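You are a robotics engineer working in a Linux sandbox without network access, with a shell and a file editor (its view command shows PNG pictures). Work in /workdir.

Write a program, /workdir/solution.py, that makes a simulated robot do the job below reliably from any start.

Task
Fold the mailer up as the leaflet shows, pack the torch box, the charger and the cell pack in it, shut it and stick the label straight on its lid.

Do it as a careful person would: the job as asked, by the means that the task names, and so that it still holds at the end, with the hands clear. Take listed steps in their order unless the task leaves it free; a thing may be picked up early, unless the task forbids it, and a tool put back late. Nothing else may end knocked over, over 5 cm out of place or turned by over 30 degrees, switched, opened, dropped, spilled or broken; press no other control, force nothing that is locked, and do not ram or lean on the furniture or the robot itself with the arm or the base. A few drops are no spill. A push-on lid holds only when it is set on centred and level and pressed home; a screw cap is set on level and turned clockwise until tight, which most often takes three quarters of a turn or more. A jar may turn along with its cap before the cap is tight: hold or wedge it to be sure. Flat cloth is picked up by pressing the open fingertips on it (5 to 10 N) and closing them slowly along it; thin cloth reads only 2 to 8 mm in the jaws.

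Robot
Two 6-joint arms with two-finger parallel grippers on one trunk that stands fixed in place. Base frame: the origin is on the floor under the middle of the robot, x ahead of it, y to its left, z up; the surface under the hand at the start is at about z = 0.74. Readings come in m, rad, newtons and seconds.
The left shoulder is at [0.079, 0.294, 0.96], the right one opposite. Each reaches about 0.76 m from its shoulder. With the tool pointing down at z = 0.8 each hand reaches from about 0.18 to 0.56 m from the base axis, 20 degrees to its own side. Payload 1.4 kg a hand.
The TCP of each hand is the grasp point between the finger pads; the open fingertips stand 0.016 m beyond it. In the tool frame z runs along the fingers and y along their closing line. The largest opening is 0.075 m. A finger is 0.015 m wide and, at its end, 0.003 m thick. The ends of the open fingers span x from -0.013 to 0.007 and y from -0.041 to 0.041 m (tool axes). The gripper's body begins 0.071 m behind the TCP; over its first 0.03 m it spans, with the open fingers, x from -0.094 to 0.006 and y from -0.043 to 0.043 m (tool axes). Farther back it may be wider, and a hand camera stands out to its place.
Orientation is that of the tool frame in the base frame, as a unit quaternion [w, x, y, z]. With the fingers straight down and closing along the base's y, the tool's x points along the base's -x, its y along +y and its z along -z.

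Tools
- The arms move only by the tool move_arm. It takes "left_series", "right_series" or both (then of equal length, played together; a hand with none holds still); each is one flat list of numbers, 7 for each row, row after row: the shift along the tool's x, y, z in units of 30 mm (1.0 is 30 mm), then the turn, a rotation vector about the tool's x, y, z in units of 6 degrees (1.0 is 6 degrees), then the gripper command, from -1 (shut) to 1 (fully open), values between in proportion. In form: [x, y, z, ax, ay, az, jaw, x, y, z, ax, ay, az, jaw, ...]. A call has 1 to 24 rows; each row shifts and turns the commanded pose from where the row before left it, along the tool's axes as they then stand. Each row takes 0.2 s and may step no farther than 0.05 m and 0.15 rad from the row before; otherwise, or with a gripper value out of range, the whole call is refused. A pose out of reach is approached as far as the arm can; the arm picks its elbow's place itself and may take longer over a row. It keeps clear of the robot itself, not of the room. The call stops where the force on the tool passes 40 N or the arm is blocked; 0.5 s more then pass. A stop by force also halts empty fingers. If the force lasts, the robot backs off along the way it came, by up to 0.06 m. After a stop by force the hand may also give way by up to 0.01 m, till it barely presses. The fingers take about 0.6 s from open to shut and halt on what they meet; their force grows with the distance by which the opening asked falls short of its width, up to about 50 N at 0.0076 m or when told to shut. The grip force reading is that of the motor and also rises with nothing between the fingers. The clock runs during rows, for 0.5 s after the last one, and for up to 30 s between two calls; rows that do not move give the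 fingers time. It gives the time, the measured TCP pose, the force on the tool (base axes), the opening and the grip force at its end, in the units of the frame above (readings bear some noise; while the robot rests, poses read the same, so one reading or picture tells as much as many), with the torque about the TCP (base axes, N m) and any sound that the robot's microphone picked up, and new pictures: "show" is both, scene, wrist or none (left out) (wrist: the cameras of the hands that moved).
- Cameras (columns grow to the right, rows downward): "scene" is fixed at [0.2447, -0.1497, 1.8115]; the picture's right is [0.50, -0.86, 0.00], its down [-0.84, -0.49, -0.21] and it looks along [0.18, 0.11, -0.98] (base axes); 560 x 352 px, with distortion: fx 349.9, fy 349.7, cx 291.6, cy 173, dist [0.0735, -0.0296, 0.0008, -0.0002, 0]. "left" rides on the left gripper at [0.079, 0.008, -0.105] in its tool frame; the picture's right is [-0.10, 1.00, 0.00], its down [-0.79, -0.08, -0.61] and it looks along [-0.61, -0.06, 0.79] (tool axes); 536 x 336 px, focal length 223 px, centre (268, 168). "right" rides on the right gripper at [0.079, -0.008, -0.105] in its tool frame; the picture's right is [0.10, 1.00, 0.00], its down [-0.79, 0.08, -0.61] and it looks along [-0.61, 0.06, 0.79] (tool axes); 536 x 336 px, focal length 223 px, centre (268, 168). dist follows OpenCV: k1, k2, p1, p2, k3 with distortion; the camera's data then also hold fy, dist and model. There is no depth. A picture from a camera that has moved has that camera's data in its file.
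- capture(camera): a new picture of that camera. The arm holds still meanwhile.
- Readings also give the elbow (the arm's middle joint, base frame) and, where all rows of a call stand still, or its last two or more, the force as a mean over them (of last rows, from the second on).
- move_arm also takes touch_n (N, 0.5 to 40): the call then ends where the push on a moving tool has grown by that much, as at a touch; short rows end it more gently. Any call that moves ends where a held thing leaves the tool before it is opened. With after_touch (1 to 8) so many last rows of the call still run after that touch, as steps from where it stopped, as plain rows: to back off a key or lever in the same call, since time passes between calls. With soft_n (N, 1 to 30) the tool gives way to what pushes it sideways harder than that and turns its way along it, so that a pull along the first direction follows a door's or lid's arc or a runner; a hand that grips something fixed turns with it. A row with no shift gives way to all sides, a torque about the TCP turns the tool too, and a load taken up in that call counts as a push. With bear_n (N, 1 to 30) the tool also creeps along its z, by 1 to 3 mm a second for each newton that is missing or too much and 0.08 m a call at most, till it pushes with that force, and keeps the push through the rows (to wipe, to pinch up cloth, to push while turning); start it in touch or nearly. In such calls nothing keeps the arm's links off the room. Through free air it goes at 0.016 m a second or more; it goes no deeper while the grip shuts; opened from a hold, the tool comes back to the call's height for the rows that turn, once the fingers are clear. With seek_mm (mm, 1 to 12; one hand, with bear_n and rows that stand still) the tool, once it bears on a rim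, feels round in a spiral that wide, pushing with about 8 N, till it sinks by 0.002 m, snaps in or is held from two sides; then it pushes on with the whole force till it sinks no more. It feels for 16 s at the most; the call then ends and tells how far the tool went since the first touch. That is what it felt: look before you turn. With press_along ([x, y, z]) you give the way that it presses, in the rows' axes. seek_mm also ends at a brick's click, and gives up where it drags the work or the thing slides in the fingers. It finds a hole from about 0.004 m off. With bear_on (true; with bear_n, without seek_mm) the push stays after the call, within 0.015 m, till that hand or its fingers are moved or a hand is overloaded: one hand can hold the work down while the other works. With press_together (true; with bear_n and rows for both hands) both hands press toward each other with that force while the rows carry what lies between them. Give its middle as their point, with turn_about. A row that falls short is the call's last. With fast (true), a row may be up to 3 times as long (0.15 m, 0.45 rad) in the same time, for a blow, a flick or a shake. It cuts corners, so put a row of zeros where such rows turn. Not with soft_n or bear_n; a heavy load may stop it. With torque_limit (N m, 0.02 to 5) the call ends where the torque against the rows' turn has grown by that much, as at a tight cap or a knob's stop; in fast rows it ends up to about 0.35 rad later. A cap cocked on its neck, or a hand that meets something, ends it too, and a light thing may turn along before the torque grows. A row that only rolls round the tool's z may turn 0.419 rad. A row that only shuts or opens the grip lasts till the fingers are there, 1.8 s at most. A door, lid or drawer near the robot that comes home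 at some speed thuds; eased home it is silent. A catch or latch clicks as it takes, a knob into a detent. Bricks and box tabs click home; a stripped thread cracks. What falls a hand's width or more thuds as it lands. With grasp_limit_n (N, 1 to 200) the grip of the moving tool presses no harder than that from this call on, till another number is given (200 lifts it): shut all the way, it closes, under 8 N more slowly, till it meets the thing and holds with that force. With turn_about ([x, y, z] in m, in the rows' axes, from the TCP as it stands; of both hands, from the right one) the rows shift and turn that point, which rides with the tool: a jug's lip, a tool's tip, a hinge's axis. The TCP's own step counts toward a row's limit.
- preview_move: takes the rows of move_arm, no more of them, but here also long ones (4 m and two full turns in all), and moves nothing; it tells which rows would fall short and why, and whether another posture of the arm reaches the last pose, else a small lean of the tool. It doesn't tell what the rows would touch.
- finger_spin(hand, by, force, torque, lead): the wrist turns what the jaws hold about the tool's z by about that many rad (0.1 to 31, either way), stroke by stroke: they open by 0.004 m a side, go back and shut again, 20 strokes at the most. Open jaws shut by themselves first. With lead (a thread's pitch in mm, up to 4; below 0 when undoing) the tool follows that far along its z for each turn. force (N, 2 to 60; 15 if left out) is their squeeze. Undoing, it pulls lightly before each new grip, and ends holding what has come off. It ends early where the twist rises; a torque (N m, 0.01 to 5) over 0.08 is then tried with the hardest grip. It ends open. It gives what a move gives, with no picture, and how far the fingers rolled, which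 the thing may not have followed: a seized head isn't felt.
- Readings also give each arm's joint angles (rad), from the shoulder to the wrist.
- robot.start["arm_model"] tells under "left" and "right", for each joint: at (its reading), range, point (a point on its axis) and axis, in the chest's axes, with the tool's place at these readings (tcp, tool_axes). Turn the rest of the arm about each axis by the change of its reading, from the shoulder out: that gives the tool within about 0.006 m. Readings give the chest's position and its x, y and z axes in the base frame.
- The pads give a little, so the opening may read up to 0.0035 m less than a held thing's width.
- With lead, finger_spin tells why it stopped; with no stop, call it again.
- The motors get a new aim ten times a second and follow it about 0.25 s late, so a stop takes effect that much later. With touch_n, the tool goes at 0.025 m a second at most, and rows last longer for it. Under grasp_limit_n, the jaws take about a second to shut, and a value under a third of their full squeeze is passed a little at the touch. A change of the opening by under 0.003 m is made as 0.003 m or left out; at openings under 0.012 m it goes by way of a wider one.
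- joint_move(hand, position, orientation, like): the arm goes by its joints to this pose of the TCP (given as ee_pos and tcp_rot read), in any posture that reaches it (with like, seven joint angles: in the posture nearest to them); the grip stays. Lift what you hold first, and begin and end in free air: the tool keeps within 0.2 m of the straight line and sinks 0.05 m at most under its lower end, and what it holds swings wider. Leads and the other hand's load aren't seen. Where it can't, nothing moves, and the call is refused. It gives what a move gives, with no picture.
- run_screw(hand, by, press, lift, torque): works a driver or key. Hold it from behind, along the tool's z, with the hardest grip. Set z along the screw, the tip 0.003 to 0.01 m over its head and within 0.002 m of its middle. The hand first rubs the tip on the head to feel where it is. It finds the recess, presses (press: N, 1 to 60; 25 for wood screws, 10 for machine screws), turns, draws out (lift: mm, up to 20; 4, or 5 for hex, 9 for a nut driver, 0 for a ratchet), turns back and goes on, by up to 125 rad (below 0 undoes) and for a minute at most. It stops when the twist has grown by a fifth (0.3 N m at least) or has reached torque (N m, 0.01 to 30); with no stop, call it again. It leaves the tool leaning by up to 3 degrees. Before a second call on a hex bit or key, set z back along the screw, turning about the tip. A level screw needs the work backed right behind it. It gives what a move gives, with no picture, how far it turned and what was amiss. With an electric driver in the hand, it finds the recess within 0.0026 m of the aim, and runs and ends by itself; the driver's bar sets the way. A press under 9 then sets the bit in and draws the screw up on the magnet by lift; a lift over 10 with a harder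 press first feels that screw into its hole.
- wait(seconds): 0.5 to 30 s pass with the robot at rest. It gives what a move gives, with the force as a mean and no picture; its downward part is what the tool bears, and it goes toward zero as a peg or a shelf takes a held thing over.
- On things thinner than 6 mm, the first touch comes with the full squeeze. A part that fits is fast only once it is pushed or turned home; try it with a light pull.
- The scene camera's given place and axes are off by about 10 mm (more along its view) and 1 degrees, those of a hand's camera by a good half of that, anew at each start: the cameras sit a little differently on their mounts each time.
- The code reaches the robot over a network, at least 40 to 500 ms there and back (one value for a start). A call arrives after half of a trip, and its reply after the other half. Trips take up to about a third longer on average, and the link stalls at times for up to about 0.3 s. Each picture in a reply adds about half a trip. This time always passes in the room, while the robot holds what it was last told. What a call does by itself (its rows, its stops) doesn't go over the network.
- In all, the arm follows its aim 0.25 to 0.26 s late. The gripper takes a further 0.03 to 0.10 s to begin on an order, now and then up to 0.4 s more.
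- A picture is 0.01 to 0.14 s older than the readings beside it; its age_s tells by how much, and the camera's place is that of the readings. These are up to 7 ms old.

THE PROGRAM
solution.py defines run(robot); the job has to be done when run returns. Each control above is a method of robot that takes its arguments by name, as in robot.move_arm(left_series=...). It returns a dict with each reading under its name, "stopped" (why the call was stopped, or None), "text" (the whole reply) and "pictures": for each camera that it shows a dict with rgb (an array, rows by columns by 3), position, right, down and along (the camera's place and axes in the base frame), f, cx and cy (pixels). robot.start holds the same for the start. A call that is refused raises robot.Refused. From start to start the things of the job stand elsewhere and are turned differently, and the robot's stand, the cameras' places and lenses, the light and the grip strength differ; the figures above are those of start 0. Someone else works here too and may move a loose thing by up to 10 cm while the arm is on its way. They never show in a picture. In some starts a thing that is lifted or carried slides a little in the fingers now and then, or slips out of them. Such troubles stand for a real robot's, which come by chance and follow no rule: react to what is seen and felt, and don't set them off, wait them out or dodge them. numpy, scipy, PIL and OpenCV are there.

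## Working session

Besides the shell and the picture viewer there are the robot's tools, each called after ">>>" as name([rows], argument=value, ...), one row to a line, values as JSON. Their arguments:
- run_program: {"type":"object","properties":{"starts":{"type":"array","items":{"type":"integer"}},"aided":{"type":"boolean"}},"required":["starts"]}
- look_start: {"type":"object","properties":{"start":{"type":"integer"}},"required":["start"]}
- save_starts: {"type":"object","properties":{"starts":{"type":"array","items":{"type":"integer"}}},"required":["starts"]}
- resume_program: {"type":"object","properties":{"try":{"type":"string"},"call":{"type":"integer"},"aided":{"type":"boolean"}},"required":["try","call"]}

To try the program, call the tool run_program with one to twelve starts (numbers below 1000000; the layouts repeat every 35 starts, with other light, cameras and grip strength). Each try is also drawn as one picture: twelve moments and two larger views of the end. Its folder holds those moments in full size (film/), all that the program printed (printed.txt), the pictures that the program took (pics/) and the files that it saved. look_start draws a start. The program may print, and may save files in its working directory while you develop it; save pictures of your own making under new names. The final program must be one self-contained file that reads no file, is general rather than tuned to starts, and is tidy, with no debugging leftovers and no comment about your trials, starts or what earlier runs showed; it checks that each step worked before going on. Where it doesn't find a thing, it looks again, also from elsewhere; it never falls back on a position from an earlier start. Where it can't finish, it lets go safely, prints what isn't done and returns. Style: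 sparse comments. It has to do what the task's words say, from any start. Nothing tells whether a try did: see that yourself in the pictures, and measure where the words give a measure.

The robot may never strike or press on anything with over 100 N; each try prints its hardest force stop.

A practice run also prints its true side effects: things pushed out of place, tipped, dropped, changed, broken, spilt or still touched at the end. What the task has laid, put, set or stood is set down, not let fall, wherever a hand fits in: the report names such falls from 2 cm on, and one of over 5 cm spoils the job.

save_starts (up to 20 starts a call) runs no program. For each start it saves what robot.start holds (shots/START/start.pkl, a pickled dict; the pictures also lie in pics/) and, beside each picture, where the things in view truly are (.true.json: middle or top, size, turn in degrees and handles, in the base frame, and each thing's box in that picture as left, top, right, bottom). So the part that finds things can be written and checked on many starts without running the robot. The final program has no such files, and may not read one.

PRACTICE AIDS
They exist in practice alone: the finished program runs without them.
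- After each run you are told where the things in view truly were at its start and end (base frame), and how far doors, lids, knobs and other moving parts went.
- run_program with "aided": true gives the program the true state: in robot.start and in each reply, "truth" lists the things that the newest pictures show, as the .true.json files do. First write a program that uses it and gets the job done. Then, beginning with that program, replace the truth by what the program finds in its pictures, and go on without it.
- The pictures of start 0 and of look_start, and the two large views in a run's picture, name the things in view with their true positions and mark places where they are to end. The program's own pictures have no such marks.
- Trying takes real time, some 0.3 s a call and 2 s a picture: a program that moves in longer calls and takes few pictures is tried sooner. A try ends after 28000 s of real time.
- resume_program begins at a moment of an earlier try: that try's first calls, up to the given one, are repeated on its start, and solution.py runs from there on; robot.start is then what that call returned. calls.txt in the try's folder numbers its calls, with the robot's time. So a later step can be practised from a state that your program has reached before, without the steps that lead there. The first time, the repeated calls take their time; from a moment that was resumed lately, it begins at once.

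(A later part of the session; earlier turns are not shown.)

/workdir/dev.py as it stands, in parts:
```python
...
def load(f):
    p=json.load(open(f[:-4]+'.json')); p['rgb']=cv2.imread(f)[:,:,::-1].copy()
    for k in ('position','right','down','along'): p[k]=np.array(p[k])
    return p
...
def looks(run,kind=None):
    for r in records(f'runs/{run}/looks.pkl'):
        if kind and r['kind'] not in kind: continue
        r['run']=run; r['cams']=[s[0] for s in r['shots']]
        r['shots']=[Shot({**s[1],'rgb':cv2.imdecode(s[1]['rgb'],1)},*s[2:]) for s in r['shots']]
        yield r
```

```bash
cd /workdir && cat see.py eyes.py
```

```text
SLOTS = [np.array(box(87.5, 93, 19, 45)) * [a, b] / 1000 for a in (-1, 1) for b in (-1, 1)]


def rim(spacing=0.007):
    """Points along the panels' edges: place, way out, panel, and whether they border a slot."""
    out = []
    loops = [(k, PANELS[name][3][:, :2], 1) for k, name in enumerate(NAMES)] + [(0, slot, -1) for slot in SLOTS]
    for k, loop, sign in loops:
        for a, b in zip(loop, np.roll(loop, -1, 0)):
            n, normal = int(norm(b - a) / spacing), unit([b[1] - a[1], a[0] - b[0], 0])
            normal *= sign * np.sign(normal[:2] @ (a - loop.mean(0)))
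            out += [[*(a + (b - a) * (i + 0.5) / n), 0.0015, *normal, k, sign < 0] for i in range(n)]
    out = np.array(out)
    return out[:, :3], out[:, 3:6], out[:, 6].astype(int), out[:, 7] > 0


def lineage(name):
    return [name] + lineage(PANELS[name][0]) if name else []


RIM, RIM_OUT, RIM_PANEL, RIM_SLOT = rim()
CARRIES = np.array([[hinge in lineage(name) for hinge in NAMES] for name in NAMES])
WINDING = np.sign(np.cross(CORNERS, np.roll(CORNERS, -1, 1))[..., 2].sum(1))
HINGE_POINTS, HINGE_AXES = (np.array([panel[k] for panel in PANELS.values()]) for k in (1, 2))


def turned(F, v):
    return np.einsum('nij,nj->ni', F[:, :3, :3], v)


def strike(G, rays, which=slice(None)):
    """The depth at which each ray meets each panel; G holds the panels' frames as the camera sees them."""
    G = G[which]
    V = CORNERS[which] @ G[:, :3, :3].transpose(0, 2, 1) + G[:, None, :3, 3]
    height = (V[:, 0] * G[:, :3, 2]).sum(1)
    sides = np.cross(V, np.roll(V, -1, 1)) * (np.sign(height) * WINDING[which])[:, None, None]
    inside = (np.float32(sides.reshape(-1, 3)) @ rays.T).reshape(len(G), 8, -1).min(1) >= 0
    return np.where(inside, np.float32(height[:, None]) / (np.float32(G[:, :3, 2]) @ rays.T + 1e-9), np.inf)


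def colour_cast(picture):
    """log(red / blue) of grey things."""
    rgb = cv2.GaussianBlur(np.float32(picture['rgb']) + 1, (0, 0), 1.5)
    hue = np.log(rgb[..., 0] / rgb[..., 2])[rgb.mean(2) > 70]
    low = np.percentile(hue, 15)
    return np.median(hue[(hue > low - 0.1) & (hue < low + 0.17)])


def pose_of(picture):
    U, _, V = np.linalg.svd(np.c_[picture['right'], picture['down'], picture['along']])
    return frame(picture['position'], U @ V)


class Shot:
    """A picture whose camera stands at T; `arms` are balls that may hide things in it."""

    def __init__(self, picture, T, cast, arms=()):
        self.T, self.rgb, self.cast, self.far = T, np.float32(picture['rgb']) + 1, cast, T[2, 3] > 1.4
        self.f, self.centre = vec(picture['f'], picture.get('fy', picture['f'])), vec(picture['cx'], picture['cy']) - 0.5
        self.dist = vec(*picture.get('dist', [0] * 5))
        self.soft = cv2.GaussianBlur(self.rgb, (0, 0), 0.8)
        self.light = self.rgb.mean(2)
        self.tan = self.rgb[..., 0] - self.rgb[..., 2] * np.float32(np.exp(cast))
        self.hue = np.log(self.soft[..., 0] / self.soft[..., 2]) - np.float32(cast)
        self.card = np.float32((self.hue > 0.22) & (self.hue < 0.8) & (self.light > 20))
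        self.arms = np.zeros(self.light.shape, np.uint8)
        for ball in arms:
            c = apply(inv(T), ball[:3])
            if c[2] > 2.2 * ball[3] and norm(c[:2]) < 1.6 * c[2]:
                cv2.circle(self.arms, tuple(int(v) for v in self.pixel(c)), int(self.f[0] * (ball[3] + 0.003) / c[2]) + 1, 1, -1)
        dark = np.uint8(self.soft.mean(2) < 0.55 * np.percentile(self.light, 60)) * (self.card == 0)
        self.hidden = np.float32(cv2.morphologyEx(dark, cv2.MORPH_OPEN, np.ones((5, 5))) | self.arms) * (1 - self.card)

    def pixel(self, c):
        x = c[..., :2] / np.maximum(c[..., 2:], 0.005)
        k1, k2, p1, p2, _ = self.dist
        r, a, b = np.minimum((x * x).sum(-1, keepdims=True), 2), x[..., :1], x[..., 1:]
        skew = np.concatenate([2 * p1 * a * b + p2 * (r + 2 * a * a), p1 * (r + 2 * b * b) + 2 * p2 * a * b], -1)
        return (x * (1 + k1 * r + k2 * r * r) + skew) * self.f + self.centre

    def project(self, X):
        return self.pixel(apply(inv(self.T), X))

    def rays(self, px):
        K = vec([self.f[0], 0, self.centre[0]], [0, self.f[1], self.centre[1]], [0, 0, 1])
        x = cv2.undistortPoints(np.reshape(px, (-1, 1, 2)).astype(float), K, self.dist)[:, 0]
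        return np.float32(np.c_[x, np.ones(len(x))])

    def ground(self, px, z):
        """Where pixels meet the level z."""
        d = self.rays(px) @ self.T[:3, :3].T
        return self.T[:3, 3] + d * ((z - self.T[2, 3]) / np.minimum(d[:, 2:], -0.02))

    def sample(self, image, px, outside=np.nan):
        px = np.float32(px).reshape(len(px), -1, 2)
        return cv2.remap(np.float32(image), px, None, cv2.INTER_LINEAR, borderValue=outside)

    def grid(self, F):
        """Rays round the mailer: whether each shows card (1), something else (-1) or an arm (0), and how bright."""
        size = np.array(self.light.shape[::-1])
        px = np.clip(self.project(np.vstack([apply(T, c) for T, c in zip(F, CORNERS)])), 0, size - 1)
        low, high = px.min(0), px.max(0)
        low, high = np.maximum(low - 0.3 * (high - low) - 10, 0), np.minimum(high + 0.3 * (high - low) + 10, size - 1)
        step = max(2, int(np.sqrt(np.prod(high - low) / 4500)))
        px = np.mgrid[int(low[0]):int(high[0]):step, int(low[1]):int(high[1]):step].reshape(2, -1)
        vote = cv2.blur(2 * self.card - 1 + self.hidden, (step, step))[px[1], px[0]]
        keep = (np.abs(vote) > 0.05) | (np.arange(len(vote)) == 0)
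        return self.rays(px.T[keep]), vote[keep], np.log(cv2.blur(self.light, (step, step))[px[1], px[0]][keep])

    def edges(self, G):
        """The rim points in view: panel, place, pixel, normal in the picture, and whether no card lies behind."""
        P = G[RIM_PANEL]
        X, out, up = turned(P, RIM) + P[:, :3, 3], turned(P, RIM_OUT), P[:, :3, 2]
        facing = -(up * X).sum(1) / norm(X, axis=1)
        X = X + up * (0.0015 * np.sign(facing) * np.where((out * X).sum(1) < 0, 0.5, 1))[:, None]
        px, size = self.pixel(X), np.array(self.light.shape[::-1])
        i = np.flatnonzero((np.abs(facing) > 0.12) & (X[:, 2] > 0.03) & (px > 4).all(1) & (px < size - 5).all(1))
        if not len(i):
            return i, X[i], px[i], px[i], i > 0
        X, out, up, px, panel = X[i], out[i], up[i], px[i], RIM_PANEL[i]
        along = self.pixel(X + 0.001 * np.cross(up, out)) - px
        normal = along[:, ::-1] * [1, -1] / norm(along, axis=1, keepdims=True)
        normal *= np.sign((normal * (self.pixel(X + 0.001 * out) - px)).sum(1, keepdims=True))
        inner, outer = (strike(G, self.rays(px + normal * s)) for s in (-2, 3))
        free = np.isinf(outer.min(0)) | RIM_SLOT[i]
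        behind = G[outer.argmin(0)]
        apart = np.abs(((X - behind[:, :3, 3]) * behind[:, :3, 2]).sum(1) - 0.0015) > 0.008
        creased = np.abs((behind[:, :3, 2] * up).sum(1)) < 0.9
        keep = (inner.argmin(0) == panel) & np.isfinite(inner.min(0)) & (free | (apart | creased) & (outer.min(0) > X[:, 2] - 0.008))
        return panel[keep], X[keep], px[keep], normal[keep], free[keep]

    def seek(self, px, normal, free, span):
        """How far along its normal each edge lies in the picture, and how much to trust that."""
        s = np.arange(-span - 5, span + 5.1, 0.5)
        line = px[:, None] + s[:, None] * normal[:, None]
        beside = normal[:, None, ::-1] * [1, -1]
        tan, light = (sum(self.sample(image, line + k * beside) for k in (-1, 0, 1)) / 3 for image in (self.tan, self.light))
        card, clear = self.sample(self.card, line, 0), 1 - self.sample(self.hidden, line, 1)

        def at(a, k):
            return a[:, 10 + k:a.shape[1] - 10 + k]
        outline = (at(tan, -3) - at(tan, 3)) / (0.38 * at(light, -6)) * at(card, -5) * at(clear, 6) * at(clear, 10)
        outline *= at(tan, 5) < 0.6 * at(tan, -5)
        shade = 2 * np.abs(np.log(at(light, -3) / at(light, 3))) * at(card, -6) * at(card, 8)
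        strength = np.nan_to_num(np.where(free[:, None], outline, shade))
        peak = (strength[:, 1:-1] >= strength[:, :-2]) & (strength[:, 1:-1] >= strength[:, 2:])
        score = np.minimum(strength[:, 1:-1], 0.6) * peak * np.exp(-0.7 * (s[11:-11] / span) ** 2)
        j, n = score.argmax(1) + 1, np.arange(len(px))
        a, b, c = strength[n, j - 1], strength[n, j], strength[n, j + 1]
        trust = np.where(free, b > 0.4, 0.3 * (b > 0.22)) * (score.max(1) > 0)
        return s[j + 10] + 0.25 * (a - c) / np.minimum(a - 2 * b + c, -1e-6), trust


class Fit:
    """Fits the mailer to pictures. Unknowns: its shift and turn, each hinge (rad), and each camera's twist."""
    SIZE = 3 + len(NAMES)

    def __init__(self, shots, M, angles, doubt):
        self.shots, self.M0, self.doubt = shots, M, doubt
        self.angles0 = np.array([angles.get(name, 0) for name in NAMES])
        self.x = np.zeros(len(doubt))
        self.grids = [shot.grid(frames(M, angles)) for shot in shots]

    def mailer(self, x=None):
        x = self.x if x is None else x
        return self.M0 @ flat(*x[:3], 0), dict(zip(NAMES, self.angles0 + deg(x[3:self.SIZE])))

    def views(self, x):
        F = frames(*self.mailer(x))
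        return [inv(shot.T @ twist(t)) @ F for shot, t in zip(self.shots, x[self.SIZE:].reshape(-1, 6))]

    def likeness(self, depths):
        """Card is to be covered, and each panel evenly lit."""
        total = 0
        for depth, (_, vote, light) in zip(depths, self.grids):
            hit = np.isfinite(depth.min(0))
            on = hit & (vote > 0.7)
            panel, light = depth[:, on].argmin(0), light[on]
            mean = np.bincount(panel, light, len(NAMES)) / np.maximum(np.bincount(panel, None, len(NAMES)), 1)
            total += vote[hit].sum() - 0.6 * np.minimum((light - mean[panel]) ** 2 / 0.09, 1).sum()
        return total

    def scan(self, k, scale):
        """Tries one unknown over its range."""
        moved = CARRIES[:, k - 3] if 3 <= k < self.SIZE else slice(None)
        depths = [strike(G, grid[0]) for G, grid in zip(self.views(self.x), self.grids)]
        best = (-np.inf, 0)
        for value in self.x[k] + np.linspace(-2.4, 2.4, 13) * scale * self.doubt[k]:
            x = np.where(np.arange(len(self.x)) == k, value, self.x)
            for depth, G, grid in zip(depths, self.views(x), self.grids):
                depth[moved] = strike(G, grid[0], moved)
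            best = max(best, (self.likeness(depths) - 2 * (value / self.doubt[k]) ** 2, value))
        self.x[k] = best[1]

    def refine(self, span):
        """One Gauss-Newton round on the edges found within `span` pixels."""
        rows, offsets, trusts, self.support = [], [], [], []
        for n, (shot, G) in enumerate(zip(self.shots, self.views(self.x))):
            panel, X, px, normal, free = shot.edges(G)
            if not len(panel):
                continue
            offset, trust = shot.seek(px, normal, free, span)
            slope = np.stack([((shot.pixel(X + 1e-4 * e) - px) * normal).sum(1) for e in np.eye(3)], 1) / 1e-4
            moment = np.cross(X, slope)
            M = inv(shot.T @ twist(self.x[self.SIZE + 6 * n:])) @ self.mailer()[0]
            axes = np.vstack([M[:3, 2], turned(G, HINGE_AXES)])
            points = np.vstack([M[:3, 3], turned(G, HINGE_POINTS) + G[:, :3, 3]])
            J = np.zeros((len(X), len(self.x)))
            J[:, :2] = slope @ M[:3, :2]
            J[:, 2:self.SIZE] = moment @ axes.T + slope @ np.cross(points, axes).T
            J[:, 3:self.SIZE] *= CARRIES[panel]
            J[:, self.SIZE + 6 * n:][:, :6] = -np.c_[slope, moment]
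            rows.append(J), offsets.append(offset), trusts.append(trust)
            self.support.append(((trust == 1) & (np.abs(offset) < 1.5))[free & (shot.sample(shot.hidden, px + 4 * normal)[:, 0] < 0.1)])
        prior = np.diag(np.maximum(self.doubt, 1e-6) ** -2.)
        self.H, step = 0 * prior, np.zeros(len(self.x))
        if rows:
            J, offset, trust = np.vstack(rows), np.concatenate(offsets), np.concatenate(trusts)
            for width in np.geomspace(span / 2, max(0.5, span / 5), 6):
                weight = 0.25 * trust / (1 + ((offset - J @ step) / width) ** 2) ** 2 / width ** 2
                self.H = J.T @ (J * weight[:, None])
                step = np.linalg.solve(self.H + prior, J.T @ (weight * offset) - prior @ self.x)
        self.x += step
        self.error = np.sqrt(np.diag(np.linalg.inv(self.H + prior)))

    def solve(self):
        coarse = np.r_[0.003, 0.003, 0.02, [0.08] * len(NAMES), ([0.1] * 3 + [0.03] * 3) * len(self.shots)]
        for scale in (1, 0.5, 0.25):
            for k in np.flatnonzero(self.doubt * scale > coarse / 2):
                self.scan(k, scale)
        for span in (12, 8, 5, 3, 3):
            self.refine(span)
        support = np.concatenate(self.support + [np.zeros(1)])
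        self.found, self.quality = support.sum(), support.mean()
        return self


def slab(width, length, *heights):
    return [(a * width / 2000, b * length / 2000, z / 1000) for a in (-1, 1) for b in (-1, 1) for z in heights]


SHAPE = {'torch box': vec(*slab(40, 72, 0, 26)), 'cell pack': vec(*slab(36, 52, 0, 24)),
         'charger': vec(*slab(32, 80, 9), *slab(26, 78, 22)), 'label': vec(*slab(95, 95, 0))}
WAYS = np.c_[np.cos(np.arange(24) * np.pi / 12), np.sin(np.arange(24) * np.pi / 12)]


def colour_mask(shot, name):
    if name == 'torch box':
        return (shot.hue < -0.25) & (shot.light > 25)
    if name == 'cell pack':
        blue = np.where((shot.hue > 0.45) & (shot.light > 25), shot.soft[..., 2] * np.exp(shot.cast / 2) / shot.soft[..., 1], 1)
        _, labels = cv2.connectedComponents(np.uint8(blue < (0.57 if shot.far else 0.68)))
        return np.isin(labels, labels[blue < 0.55]) & (labels > 0)
    light = np.where(shot.hidden > 0, np.median(shot.light[shot.hidden == 0]), shot.light)
    small = np.uint8(np.minimum(cv2.resize(light, None, fx=0.25, fy=0.25, interpolation=cv2.INTER_AREA), 255))
    ground = cv2.resize(cv2.medianBlur(small, 21 if shot.far else 45), light.shape[::-1])
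    return (shot.light > (1.17 if name == 'charger' else 1.23) * ground) & (np.abs(shot.hue) < 0.2) & (shot.arms == 0)


def patches(mask, reach):
    """The pixels of each group of marks; single specks are left out."""
    _, labels, stats, _ = cv2.connectedComponentsWithStats(np.uint8(mask))
    mask = mask & (stats[labels, cv2.CC_STAT_AREA] > 3)
    _, labels, stats, _ = cv2.connectedComponentsWithStats(cv2.dilate(np.uint8(mask), np.ones((reach, reach))))
    return [np.argwhere((labels == k) & mask)[:, ::-1] for k in np.flatnonzero(stats[:, cv2.CC_STAT_AREA] > 50)[1:]]


def sightings(shot, name, level, far_end):
    """Each patch that may be the thing, standing at `level`: its misfit (m) and place, best first."""
    shape, found, (rows, columns) = SHAPE[name], [], shot.light.shape
    top = shape[shape[:, 2] == shape[:, 2].max()]
    ahead = shot.ground(np.mgrid[1:rows:2, 1:columns:2][::-1].reshape(2, -1).T, level)[:, 0]
    beyond = cv2.resize(np.uint8(ahead > far_end).reshape(rows // 2, -1), (columns, rows)) * (name in ('charger', 'label'))
    for patch in patches(colour_mask(shot, name) & (beyond == 0), 2 if shot.far or name == 'label' else 5):
        px = np.float32(cv2.convexHull(np.int32(patch))[:, 0])
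        (x, y), sides, _ = cv2.minAreaRect(np.float32(shot.ground(px, level + shape[:, 2].mean())[:, :2]))
        if not (0.6 < max(sides) / np.ptp(shape[:, 1]) < 2.2 and min(sides) > 0.5 * np.ptp(shape[:, 0]) and 0.15 < x < far_end and abs(y) < 0.66):
            continue
        extent = px @ WAYS.T
        ends = px[extent.argmax(0)]
        clear = shot.sample(shot.arms | beyond, ends + 3 * WAYS, 1)[:, 0] < 0.5
        if clear.sum() < 13:
            continue

        def misfit(p):
            off, lit = ((shot.project(apply(flat(*p[:3], level), s)) @ WAYS.T).max(0) + p[3] - extent.max(0) for s in (shape, top))
            if name == 'charger':
                off = 0.15 * off + 0.85 * np.clip(0, lit, off)
            return np.r_[np.where(clear, off, np.minimum(off, 0)), 1.5 * (p[3] + 0.4)]
        best = min((least_squares(misfit, [x, y, yaw, 0], x_scale=[0.001, 0.001, 0.03, 1], loss='soft_l1', max_nfev=15)
                    for yaw in (0, 1, 2)), key=lambda o: o.cost)
        P = flat(*best.x[:3], level)
        found.append((np.sqrt(np.mean(best.fun ** 2)) * apply(inv(shot.T), P[:3, 3])[2] / shot.f[0], P))
    return sorted(found, key=lambda f: f[0])


CAMERAS = ('scene', 'left', 'right')
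FLAW_MEAN = vec(*[0] * 9, 0.009, -0.011, 0, *[0] * 6)
FLAW_DOUBT = vec(*[0.03] * 6, *[0.003] * 3, *[0.008] * 3, *[0.007] * 3, *[0.012] * 3)
LABEL_OFFSET = 0.0235
PLAN_STEP = 0.004
PLAN = np.mgrid[0.05:1.0:PLAN_STEP, -0.7:0.75:PLAN_STEP].transpose(1, 2, 0)


def untwist(T):
    return np.r_[T[:3, 3], rotvec(T[:3, :3])]


class Eyes(Room):
    """Calibrates the arms and cameras on the flat blank, and finds things."""

    def __init__(self, robot):
        super().__init__(robot)
        self.cast = {c: colour_cast(self.picture(c)) for c in CAMERAS}
        self.mount = {h: inv(self.reading(h)) @ pose_of(self.picture(h)) for h in HANDS}
        self.tweak = {c: np.zeros(6) for c in CAMERAS}
        self.bare, self.foot, self.mirages, self.holder = np.zeros(PLAN.shape[:2], bool), 0.7, [], None

    def picture(self, camera):
        if camera not in self.pictures:
            self.pictures[camera] = self.robot.capture(camera=camera)['pictures'][camera]
        return self.pictures[camera]

    def eye(self, camera, given):
        """Where a camera truly is."""
        if camera in HANDS:
            given = self.truly(camera, given @ inv(self.mount[camera])) @ self.mount[camera]
        return given @ twist(self.tweak[camera])

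    def shot(self, camera):
        arms = []
        for h in HANDS:
            balls = body(h, self.pose(h), self.width(h))
            upper = [[*(shoulder(h) + s * (balls[-1, :3] - shoulder(h))), 0.045] for s in np.linspace(0, 1, 6)]
            arms += [*balls[:2 * len(FINGER_BALLS)]] if h == camera else [*balls, *upper]
        picture = self.picture(camera)
        return Shot(picture, self.eye(camera, pose_of(picture)), self.cast[camera], arms)

    def plan_view(self, shot, image, outside=0):
        """A picture laid out on the table's grid."""
        X = np.dstack([PLAN, np.full(PLAN.shape[:2], TABLE)])
        return shot.sample(image, np.where(apply(inv(shot.T), X)[..., 2:] > 0.02, shot.project(X), -9), outside)

    def find_blank(self):
        """Searches the whole table for the flat blank."""
        shot = self.shot('scene')
        votes = self.plan_view(shot, 2 * shot.card - 1 + shot.hidden)
        offers = []
        for yaw in rad(np.arange(0, 360, 5)):
            mask = np.zeros((161, 161), np.float32)
            for outline in OUTLINES:
                cv2.fillConvexPoly(mask, np.int32(np.round(outline @ rot(EZ * yaw)[1::-1, :2].T / PLAN_STEP + 80)), 1)
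            _, score, _, (j, i) = cv2.minMaxLoc(cv2.filter2D(votes, -1, mask, borderType=cv2.BORDER_CONSTANT))
            offers.append((score / mask.sum(), *PLAN[i, j], yaw))
        score, *place = max(offers)
        fit = Fit([shot], flat(*place), {}, np.r_[0.003, 0.003, 0.02, np.zeros(len(NAMES) + 6)]).solve()
        self.say('blank', score, fit.found, fit.quality)  #d
        if score < 0.3:
            raise Stuck('the flat mailer is not in view')
        self.M, self.angle = fit.mailer()

    def find_leaflet(self):
        shot = self.shot('scene')
        light = self.plan_view(shot, shot.light * (1 - shot.arms))
        level = np.median(light[(light > 0) & (np.abs(PLAN - [0.55, 0.1]) < [0.12, 0.5]).all(-1)])
        bright = np.uint8((light > 1.3 * level) & (np.abs(PLAN - [0.72, 0.08]) < [0.15, 0.45]).all(-1))
        bright = cv2.morphologyEx(cv2.morphologyEx(bright, cv2.MORPH_OPEN, np.ones((2, 2))), cv2.MORPH_CLOSE, np.ones((5, 5)))
        n, labels, stats, _ = cv2.connectedComponentsWithStats(bright)
        boards = [k for k in range(1, n) if stats[k, cv2.CC_STAT_WIDTH] * PLAN_STEP > 0.25]
        if boards:
            board = labels == max(boards, key=lambda k: stats[k, cv2.CC_STAT_AREA])
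            self.foot = np.percentile(PLAN[board.argmax(0)[board.any(0)], 0, 0], 25)
        self.things['leaflet'] = flat(self.foot + SIZE['leaflet'][0] / 2, 0, 0)

    def tour(self, hand, seed, count=12):
        """Poses that show the blank to a hand's camera and differ in all joints."""
        rng = np.random.default_rng(seed)
        corners, offers = apply(self.M, CORNERS.reshape(-1, 3)), []
        for _ in range(20000):
            place = rng.uniform([0.27, -0.15, 0.85], [0.52, 0.45, 0.98]) * [1, SIDE[hand], 1]
            T = frame(place, ori(-SIDE[hand] * rng.uniform(-40, 110), rng.uniform(-10, 55), rng.uniform(-60, 60)))
            eye = T @ self.mount[hand]
            c = apply(inv(eye), corners)
            if (eye[0, 3] > 0.22 and (np.abs(c[:, :2]) < c[:, 2:] * [1.1, 0.7]).all(1).mean() > 0.5
                    and self.reach(hand, T) > 0.035 and self.room(hand, [T], 0.075)[0] > 0.02):
                offers.append((ik(hand, T)[0] * [2, 2, 2, 1, 1, 0.7], T))
                if len(offers) == 150:
                    break
        chosen = offers[:1]
        while len(chosen) < min(count, len(offers)):
            chosen.append(max(offers, key=lambda a: min(norm(a[0] - b[0]) for b in chosen)))
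        q = chosen[0][0]
        while chosen:
            q, T = chosen.pop(int(np.argmin([norm(a[0] - q) for a in chosen])))
            yield T

    def sight(self, hand, T):
        """Measures where a hand's camera is, against the blank."""
        self.travel(hand, T, 0.075, exact=False)
        shot = self.shot(hand)
        fit = Fit([shot], self.M, {}, np.r_[np.zeros(Fit.SIZE), [0.02] * 3, [0.06] * 3]).solve()
        self.say('sight', fit.found, fit.quality, quiet=True)  #d
        if fit.quality < 0.68 or fit.found < 50:
            return []
        scatter = np.linalg.inv(fit.H[-6:, -6:] + 100 * np.eye(6)) + np.diag([0.0008 ** 2] * 3 + [0.003 ** 2] * 3)
        return [(hand, pose_of(self.picture(hand)), shot.T @ twist(fit.x[-6:]), np.linalg.cholesky(np.linalg.inv(scatter)).T)]

    def calibrate(self):
        views = []
        for seed in range(5):
            for hand in HANDS:
                if sum(view[0] == hand for view in views) < 9:
                    for T in self.tour(hand, seed):
                        views += self.sight(hand, T)
                    self.stand_off(hand)
                    before = self.M
                    self.find_blank()
                    if spread(before, self.M) > 0.003:
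                        views = []
                    else:
                        self.M = before
            if all(sum(view[0] == hand for view in views) >= 9 for hand in HANDS):
                break
        else:
            raise Stuck('the hand cameras do not see the blank well enough')

        def misfit(z):
            for hand, part in zip(HANDS, z[3:].reshape(2, 18)):
                flaws = FLAW_MEAN * np.where(np.arange(18) == 9, SIDE[hand], 1) + FLAW_DOUBT * part
                self.flaws[hand], self.tweak[hand] = flaws[:12], flaws[12:]
            D = self.M @ flat(*z[:3] * 0.03, 0) @ inv(self.M)
            return np.concatenate([W @ untwist(inv(D @ T) @ self.eye(hand, given)) for hand, given, T, W in views] + [z])
        z = least_squares(misfit, least_squares(misfit, np.zeros(39), max_nfev=3).x, loss='soft_l1', f_scale=2, ftol=1e-3).x
        residual = misfit(z)
        self.say('calibrated', len(views), residual[:-39].std(), *[deg(self.flaws[h][:6]) for h in HANDS])  #d
        self.M = self.M @ flat(*z[:3] * 0.03, 0)
        self.cmd = {h: self.pose(h) for h in HANDS}
        self.tweak['scene'] = Fit([self.shot('scene')], self.M, {}, np.r_[np.zeros(Fit.SIZE), [0.01] * 3, [0.017] * 3]).solve().x[-6:]

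    def note_table(self):
        """Adds what the scene picture shows of the bare table."""
        shot = self.shot('scene')
        light, hue = self.plan_view(shot, shot.soft.mean(2) * (1 - shot.arms)), self.plan_view(shot, shot.hue)
        level = np.median(light[(light > 0) & (np.abs(PLAN - [0.5, 0]) < [0.15, 0.45]).all(-1)])
        shade = np.log(np.maximum(light, 1) / level)
        even = cv2.morphologyEx(shade, cv2.MORPH_GRADIENT, np.ones((3, 3))) < 0.16
        self.bare |= even & (np.abs(shade) < 0.4) & (np.abs(hue) < 0.16) | (self.plan_view(shot, shot.card) > 0.5)

    def spot(self, name, cameras, within=1):
        """Where the pictures of this moment show a thing, if they do, within some way of where it was."""
        offers = []
        for camera in cameras:
            shot = self.shot(camera)
            for misfit, P in sightings(shot, *(('label', TABLE + 0.075) if name == 'feeder' else (name, TABLE)), self.foot - 0.006):
                if name == 'feeder':
                    P = flat(*P[:2, 3], (heading(P) + np.pi / 4) % (np.pi / 2) - 0.75 * np.pi) @ frame(EY * LABEL_OFFSET)
                if name != 'feeder' and block_gap(vec([*P[:2, 3], TABLE + 0.01, 0]), self.things['feeder'], SIZE['feeder'])[0] < 0:
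                    continue
                away = norm(P[:2, 3] - self.things[name][:2, 3]) if name in self.things else 0.05
                doubts = sum(k == name and norm(P[:2, 3] - p) < 0.04 for k, p in self.mirages)
                if away < within and misfit < np.interp(away, [0.02, 0.04, 0.14, 0.2], [0.0045, 0.0028, 0.0028, 0.002]):
                    offers.append((misfit + 0.01 * min(away, 0.3) + 0.002 * norm(shot.T[:3, 3] - P[:3, 3]) + 0.002 * doubts, P))
        return min(offers, key=lambda o: o[0])[1] if offers else None

    def stand_off(self, hand):
        if hand != self.holder and not len(self.load[hand]) and spread(self.cmd[hand], aside(hand)) > 0.01:
            self.travel(hand, aside(hand), exact=False)

    def find(self, name):
        """Looks for a thing, from other places too if need be."""
        side = 1 if name in ('torch box', 'charger') else -1
        if name in self.things:
            side = np.sign(self.things[name][1, 3])
        views = [(y, turn) for way in (side, -side) for y, turn in way * vec([0.36, 0], [0.12, 30], [0.4, -40], [0.02, -20])]
        for k, (y, turn) in enumerate([(0, 0)] + views):
            hand = 'left' if y > 0 else 'right'
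            if y and hand != self.holder and not len(self.load[hand]):
                if abs(y) < 0.2:
                    self.stand_off(OTHER[hand])
                self.travel(hand, frame([0.33, y, 0.96], ori(turn, 10)), 0.075, exact=False)
            P = self.spot(name, ('scene', hand) if y else CAMERAS, 0.15 if k < 2 else 1)
            if P is not None:
                self.say('found', name, P, self.off(name, P))  #d
                self.things[name] = P
                self.wall = min(self.wall, P[1, 3] - 0.11)
                return P
            self.record('miss', CAMERAS, name=name)  #d
        raise Stuck(f'the {name} is nowhere to be seen')

    def survey(self):
        for hand in HANDS:
            self.stand_off(hand)
        self.find_blank()
        self.find_leaflet()
        if not self.recall():  #d
            self.calibrate()  #D
        gauge(self)  #d
        self.find_leaflet()
        self.note_table()
        self.travel('left', frame([0.22, 0.54, 0.98], ori(50)), exact=False)
        self.travel('right', frame([0.33, -0.05, 0.96], ori(30)), exact=False)
        self.note_table()
        self.record('survey', CAMERAS)  #d
        for name in ('feeder',) + ITEMS:
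            self.find(name)
        self.level = TABLE + 0.005

    def look(self, cameras=CAMERAS, shift=6, **expected):
        """Fits the mailer to new pictures. It may have shifted by some mm; for hinges, give (angle, doubt) in degrees."""
        shots = [self.shot(camera) for camera in cameras]
        self.angle.update({name: angle for name, (angle, _) in expected.items()})
        hinges = [rad(expected[name][1] if name in expected else 3 * (abs(self.angle[name]) > 3)) for name in NAMES]
        eyes = [[0.0005] * 3 + [0.001] * 3 if shot.far else [0.0015] * 3 + [0.006] * 3 for shot in shots]
        self.record('look', cameras, shift=shift, expected=expected)  #d
        fit = Fit(shots, self.M, self.angle, np.r_[vec(1, 1, 7) * shift / 1000, hinges, np.ravel(eyes)]).solve()
        self.M, self.angle = fit.mailer()
        self.judge(fit)  #d
        return fit
```

```bash
cd /workdir; cat dry3.py dk.py pr.sh mk.sh lg.sh ll.sh hs.sh res.py
```

```text
# kinematic dry run of the whole job on the layouts: python dry3.py 1 2 3
exec(open('tp.py').read().split("if __name__")[0])
exec(compile(open('job.py').read()+open('job2.py').read(),'job','exec'))
import traceback, collections
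RESTS=[]; _forcing=forcing
def forcing(hand,T,force,point):
    C=_forcing(hand,T,force,point); base=next((r for c,r in RESTS[::-1] if np.allclose(c,T,atol=1e-6)),T); RESTS.append((C,base)); del RESTS[:-60]; return C
class Fake:
    truth={}
    def __init__(s,st):
        s.start=st; s.r=dict(st); s.low=collections.defaultdict(lambda:1); s.n=0; s.rows=0
        s.cmd={h:frame(st[h+'_ee_pos'],Rot.from_quat(np.roll(st[h+'_tcp_rot'],-1)).as_matrix()) for h in HANDS}
    def move_arm(s,**k):
        names=[f.name for f in traceback.extract_stack() if f.filename in('job','hands.py','sites.py') and f.name not in('<lambda>','until','erect','finish','approach','settle','step','lid_step','back_step','lock_side','fold_ears')]
        r=s.r=dict(s.r,text='',stopped=None); s.n+=1
        for h in HANDS:
            rows=np.reshape(k.get(h+'_series',[]),(-1,7)); s.rows+=len(rows)
            for row in rows:
                s.cmd[h]=s.cmd[h]@twist(np.r_[row[:3]*.03,rad(row[3:6]*6)])
                key=(names[0] if names else '?',h[0]); s.low[key]=min(s.low[key],s.j.reach(h,s.cmd[h]))
            if len(rows):
                if spread(s.cmd[h],s.j.cmd[h])>.002: print('LAG',names,h,spread(s.cmd[h],s.j.cmd[h]))
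                T=next((b for c,b in RESTS[::-1] if spread(c,s.cmd[h])<.001),s.cmd[h])
                T=raised(T,max(0,TABLE-apply(T,TIP)[2]))
                w=(row[6]+1)*.0375
                if w==0 and ('grasp_limit_n' in k or r[h+'_width']<.06 and s.grip.get(h)):
                    if 'grasp_limit_n' in k: s.grip[h]=s.item if 'pick' in names else .009 if {'lock','hold_side'}&set(names) else .0026
                    w=s.grip[h]
                else: s.grip[h]=0
                r[h+'_width']=w; r[h+'_ee_pos']=T[:3,3]; r[h+'_tcp_rot']=np.roll(Rot.from_matrix(T[:3,:3]).as_quat(),1)
                if 'lock' in names and k.get('grasp_limit_n')==10 and norm((s.cmd[h]-T)[:3,3])>.075: r['text']='heard: click, click'
        return r
    grip={}
    def wait(s,**k): return s.r
class Dry(Job):
    def look(s,cameras=None,shift=0,unless=(),**e):
        s.angle.update({k:v[0] for k,v in e.items()}); return type('F',(),dict(quality=1))
    def find(s,n): return s.things[n]
    def spot(s,n,*a): return s.things[n]
    def pick(s,h,n,G): s.robot.item=span(n,G); return Job.pick(s,h,n,G)
    def say(s,*a,**k):
        if a[0]=='ROUTE': print('ROUTE',a[1][0],'%.0f'%(a[2]*1000),[f.name for f in traceback.extract_stack() if f.filename=='job'][-1:],end=' ')
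        if a[0]=='label': print('label',a[1:4],'%.0f'%(a[4]*1000),end=' ')
    variant=(6,3,40)
    hinge_z=mark=record=true_place=off=label_state=lambda *a,**k:None
if __name__=='__main__':
  for i in map(int,sys.argv[1:]):
    k=setup(i); j=Dry(Fake(k.robot.start)); j.robot.j=j; t=time.process_time()
    for a in 'foot things M angle wall level bare'.split(): setattr(j,a,getattr(k,a))
    print(i,end=' ')
    try:
        for h in HANDS: j.stand_off(h)
        j.plan(); j.erect(); j.finish()
    except Stuck as e: print('STUCK',e,end=' ')
    print({'%s.%s'%k:round(v*1000) for k,v in j.robot.low.items() if v<.003},'calls',j.robot.n,'rows',j.robot.rows,'cpu %.0f'%(time.process_time()-t),flush=True)
exec(open('dry3.py').read().split("if __name__=='__main__'")[0])
k=setup(1); j=Dry(Fake(k.robot.start)); j.robot.j=j
BOX={**{n:0 for n in NAMES},'F':90,'B':90,**{s+p:90 for s in 'LR' for p in 'oti'},**{e:90 for e in('eLB','eLF','eRB','eRF')}}
def clear(h,T,jaw,angles,skip=(),first=0):
    g=card_gap(body(h,T,jaw)[first:],j.M,{**j.angle,**angles}).min(0)
    g=[(round(v*1000),n) for v,n in zip(g,NAMES) if n not in skip]
    return min(g)
#!/bin/bash
# runs stdin as a probe
cat > p_.py; python p_.py; rm -f p_.py
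#!/bin/bash
cat "$@" > solution.py && python -c "import ast;ast.parse(open('solution.py').read())" && echo built
#!/bin/bash
# lg.sh RUN FROM [TO] : compact log
grep -vE "site |parking|^  File|^    [a-z~^ ]" runs/$1/log.txt | sed -n "/$2/,/${3:-NEVER}/p" | sed -E 's/ \(1 is at the shoulder\)//; s/; the commanded pose is now the measured one//' | cut -c1-${W:-170}
#!/bin/bash
# ll.sh RUN FROM TO : log without the settled hinges
W=400 ./lg.sh $1 "$2" "$3" | sed -E 's/ e[LR][FB]=(8[5-9]|9[0-4])\b//g; s/ F=(8[7-9]|9[0-2])\b//; s/ [LR]o=(89|90|91)\b//g' | if [ -n "$LID" ]; then sed -E 's/ [LR]i=(9[0-9]|10[0-6])\b//g; s/ [LR]t=(7[4-9]|8[0-9]|90)\b//g; s/ B=(8[8-9]|9[0-2])\b//; s/ [LR][oit][+-][0-9]+//g; s/ e[LR][FB][+-][0-9]+//g'; else cat; fi | cut -c1-${C:-150}
#!/bin/bash
# hs.sh RUN KEY [FROM] [TO]: the log lines at which one hinge changes
./lg.sh $1 "${3:-.}" "${4:-NEVER}" | awk -v k="$2" '/^#/{v="0"; if (match($0, " "k"=-?[0-9]+")) v=substr($0,RSTART+length(k)+2,RLENGTH-length(k)-2); else if ($0 ~ /\| =/) v=last; if (v-last>2||last-v>2) {printf "%s %s %s:%s; ", $1,$2,$3,v; last=v}} /^==/{printf "[%s] ", $2}'; echo
# res.py TRY NAME -> resume.py holds the checkpoint; prints the call number
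import sys,pickle,base64,zlib
raw=open(f'runs/{sys.argv[1]}/ck_{sys.argv[2]}.pkl','rb').read()
print('call',pickle.loads(raw)[1]); open('resume.py','w').write('\nRESUME = %r\n'%base64.b64encode(zlib.compress(raw)))
```

```bash
cd /workdir && grep -ohE " (lid|wL|wR|tuck|B|F)=-[0-9]+" runs/10[34]_*/log.txt | sort | uniq -c | sort -k2,2 | awk '{printf "%s:%s ", $2,$1}'; echo; LID=1 C=150 ./ll.sh 104_start8 "== packed" "== shut" | head -60; python - <<'E'
import pickle
f=open('runs/104_start8/looks.pkl','rb')
r=pickle.load(f)
for k,v in r['known'].items():
    if k in('mailer lid','mailer tuck flap','mailer left lid wing','mailer back wall','mailer'): print(k,v)
E
```

```text
F=-2:1 F=-3:1 F=-4:1 lid=-13:1 lid=-15:6 lid=-16:4 lid=-17:3 lid=-18:7 lid=-19:4 lid=-2:9 lid=-20:4 lid=-21:1 lid=-28:2 lid=-29:1 lid=-3:34 lid=-30:1 lid=-33:1 lid=-34:4 lid=-35:3 lid=-36:5 lid=-38:1 lid=-39:3 lid=-4:21 lid=-5:20 lid=-6:7 lid=-7:3 lid=-8:5 lid=-9:2 tuck=-2:1 tuck=-7:2 tuck=-9:3 wR=-4:1 
== packed #340 t=547 real=1113 cpu=43
   look #347 q0.80/242 dM 1 1 0.0
#349 grip l r tip -120 54 146 F -1 -0 0 w2.5 tip 123 64 146 F -0 1 2 w2.5 | wL=15 (430 16 -89)
#351 bent l r tip -107 35 146 F 0 1 0 w2.5 tip 108 36 146 F 0 -1 -0 w2.5 | wL=52 wR=56 (433 14 -87)
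   look #355 q0.66/191 dM -0 1 -0.2 wR+4
#355 wings | wL=46 wR=48 (433 14 -87)
   look #360 q0.66/133 dM -1 2 0.0 wR+5
#365 grip l tip 10 60 213 F 0 1 1 w2.5 | wL=46 wR=48 (429 14 -88)
#366 turned 6 l tip 11 42 206 F -2 -2 0 w2.5 | tuck=40 wL=46 wR=48 (432 11 -88)
   look #370 q0.72/109 dM -3 0 1.3
#370 tuck | tuck=40 wL=46 wR=48 (432 11 -88)
   ! #371 left hand : row 21 (row 21: joint 4 at its end; short by 0.018 m and 0.052 rad)
   ! #372 left hand : row 1 (row 1: joint 4 at its end; short by 0.016 m and 0.052 rad)
   ! #373 left hand : row 1 (row 1: joint 4 at its end; short by 0.009 m and 0.017 rad)
   ! #374 left hand : row 1 (row 1: joint 4 at its end; short by 0.009 m and 0.017 rad)
#376 60 l tip 6 5 183 F 0 0 5 w53.6 | lid=9 tuck=50 wL=46 wR=48 (432 11 -88)
#377 90 l tip 7 18 177 F -3 -1 9 w56.7 | lid=5 tuck=49 wL=46 wR=48 (432 11 -88)
#378 118 l tip 9 38 176 F -5 -2 13 w49.9 | lid=-2 tuck=62 wL=46 wR=48 (432 10 -88)
#379 vee l tip 12 44 177 F -5 -2 10 w42.2 | lid=-3 tuck=65 wL=46 wR=48 (433 8 -89)
   look #383 q0.50/61 dM -4 3 -2.4 tuck+25 wL+4
   OVERRIDE tuck M
#383 l tip 1 7 241 F -0 3 -0 w70.4 | tuck=40 wL=46 wR=48 (412 11 -84)
#387 60 l tip 1 1 174 F 0 1 3 w53.3 | lid=14 tuck=85 wL=46 wR=46 (407 13 -81)
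#388 90 l tip 1 5 156 F -0 -0 5 w56.4 | lid=14 tuck=104 wL=46 wR=46 (407 13 -81)
#389 118 l tip 2 12 140 F -0 0 4 w49.6 | lid=14 tuck=125 wL=45 wR=46 (407 14 -81)
#390 vee l tip 4 15 139 F -2 -1 4 w40.3 | lid=12 tuck=135 wL=45 wR=46 (404 13 -81)
   look #394 q0.65/80 dM -3 1 0.2 B-4 lid+7 tuck-4 wL+5 wR+5
#394 l tip 10 13 253 F -0 -2 -1 w70.1 | lid=2 tuck=72 wL=45 wR=46 (397 12 -81)
   look #400 q0.73/97 dM 3 -0 -0.1 lid+7 tuck-4 wL+5 wR+5
#403 taken l tip -61 -60 35 F -0 -1 0 w2.8 | tuck=72 wR=46 (399 12 -81)
   look #409 q0.77/140 dM 2 1 -0.2 lid+6 wL+5
#409 carried (433 10 -89) l tip -61 -62 36 F 1 2 -0 w2.8 | wL=45 (431 11 -89)
   look #415 q0.83/224 dM -1 1 0.0 wL+5
   look #422 q0.77/178 dM -0 0 0.0 tuck-4
#423 70 l r tip -91 43 130 F 1 -3 0 w47.7 tip 91 42 129 F 3 5 -3 w48.0 | tuck=72 wL=81 wR=84 (424 10 -89)
#424 115 l r tip -55 33 133 F 1 -2 -1 w47.7 tip 52 30 134 F 2 0 0 w48.4 | tuck=72 wL=117 wR=124 (420 1 -88)
   ! #425 stopped in row 2 (right hand): the held thing left the tool
#426 135 l r tip -48 38 133 F -1 0 -1 w37.8 tip 50 40 136 F 2 1 -0 w35.3 | lid=2 tuck=68 wL=126 wR=143 (428 -5 -87)
#427 pinched l r tip -51 55 133 F -1 0 1 w5.3 tip 50 54 138 F 0 -2 1 w8.7 | lid=2 tuck=41 wL=172 wR=172 floor=2 (430 -5 -88)
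   look #431 q0.63/141 dM -8 1 -0.5 tuck+11
   OVERRIDE tuck M
#431 wings | tuck=56 wL=93 wR=90 (439 -27 -89)
   look #437 q0.77/115 dM -3 2 -0.2
   ! #439 left hand : row 16 (row 16: joint 4 at its end; short by 0.038 m and 0.035 rad)
   ! #440 left hand : row 1 (row 1: joint 4 at its end; short by 0.036 m and 0.035 rad)
   ! #441 left hand : row 1 (row 1: joint 4 at its end; short by 0.007 m and 0.017 rad)
   ! #442 left hand : row 1 (row 1: joint 4 at its end; short by 0.007 m and 0.017 rad)
   ! #443 left hand : row 1 (row 1: joint 4 at its end; short by 0.007 m and 0.017 rad)
#445 90 l tip -11 15 151 F -0 -1 4 w53.9 | lid=11 tuck=113 wL=93 wR=90 (439 -27 -89)
#446 118 l tip -10 19 141 F -2 -2 7 w47.4 | lid=11 tuck=127 wL=93 wR=90 (438 -27 -89)
#447 vee l tip -8 23 143 F -3 -2 7 w41.5 | lid=9 tuck=131 wL=93 wR=90 (437 -28 -89)
   look #450 q0.57/51 dM -6 2 -0.3
   OVERRIDE M
#451 lowered 40 l tip -4 -12 108 F -0 -2 5 w41.8 | lid=47 tuck=127 wL=93 wR=90 (440 -35 -91)
#452 lowered 68 l tip -4 -31 75 F -6 -4 12 w40.9 | lid=72 tuck=121 wL=93 wR=90 (441 -35 -90)
#456 tilted l tip -9 -44 68 F -1 -0 4 w71.9 | lid=80 tuck=98 wL=93 wR=90 (419 -30 -88)
#457 pressed l tip -7 -48 55 F -3 0 20 w71.6 | F=85 lid=92 tuck=89 wL=93 wR=90 (419 -32 -88)
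   look #461 q0.19/18
#461 shut | lid=86 tuck=93 wR=90 
#463 shut | = 
mailer {'name': 'mailer', 'centre': [0.306, 0.085, 0.741], 'size': [0.196, 0.123, 0.003], 'yaw': -89.0, 'tilt': 0, 'foot_top_z': [0.74, 0.743]}
mailer left lid wing {'name': 'mailer left lid wing', 'centre': [0.489, 0.199, 0.741], 'handles': [[0.501, 0.222, 0.741]], 'moves': 'turns', 'axis': [1.0, 0.02, 0.0], 'pivot': [0.487, 0.176, 0.741], 'now': 0.0, 'shut_open': [90.0, 0.0]}
mailer back wall {'name': 'mailer back wall', 'centre': [0.399, 0.087, 0.741], 'moves': 'turns', 'axis': [0.02, -1.0, 0.0], 'pivot': [0.367, 0.086, 0.741], 'now': -0.0, 'shut_open': [90.0, 0.0]}
mailer lid {'name': 'mailer lid', 'centre': [0.49, 0.089, 0.741], 'moves': 'turns', 'axis': [0.02, -1.0, 0.0], 'pivot': [0.43, 0.088, 0.741], 'now': -0.0, 'shut_open': [90.0, 0.0]}
```

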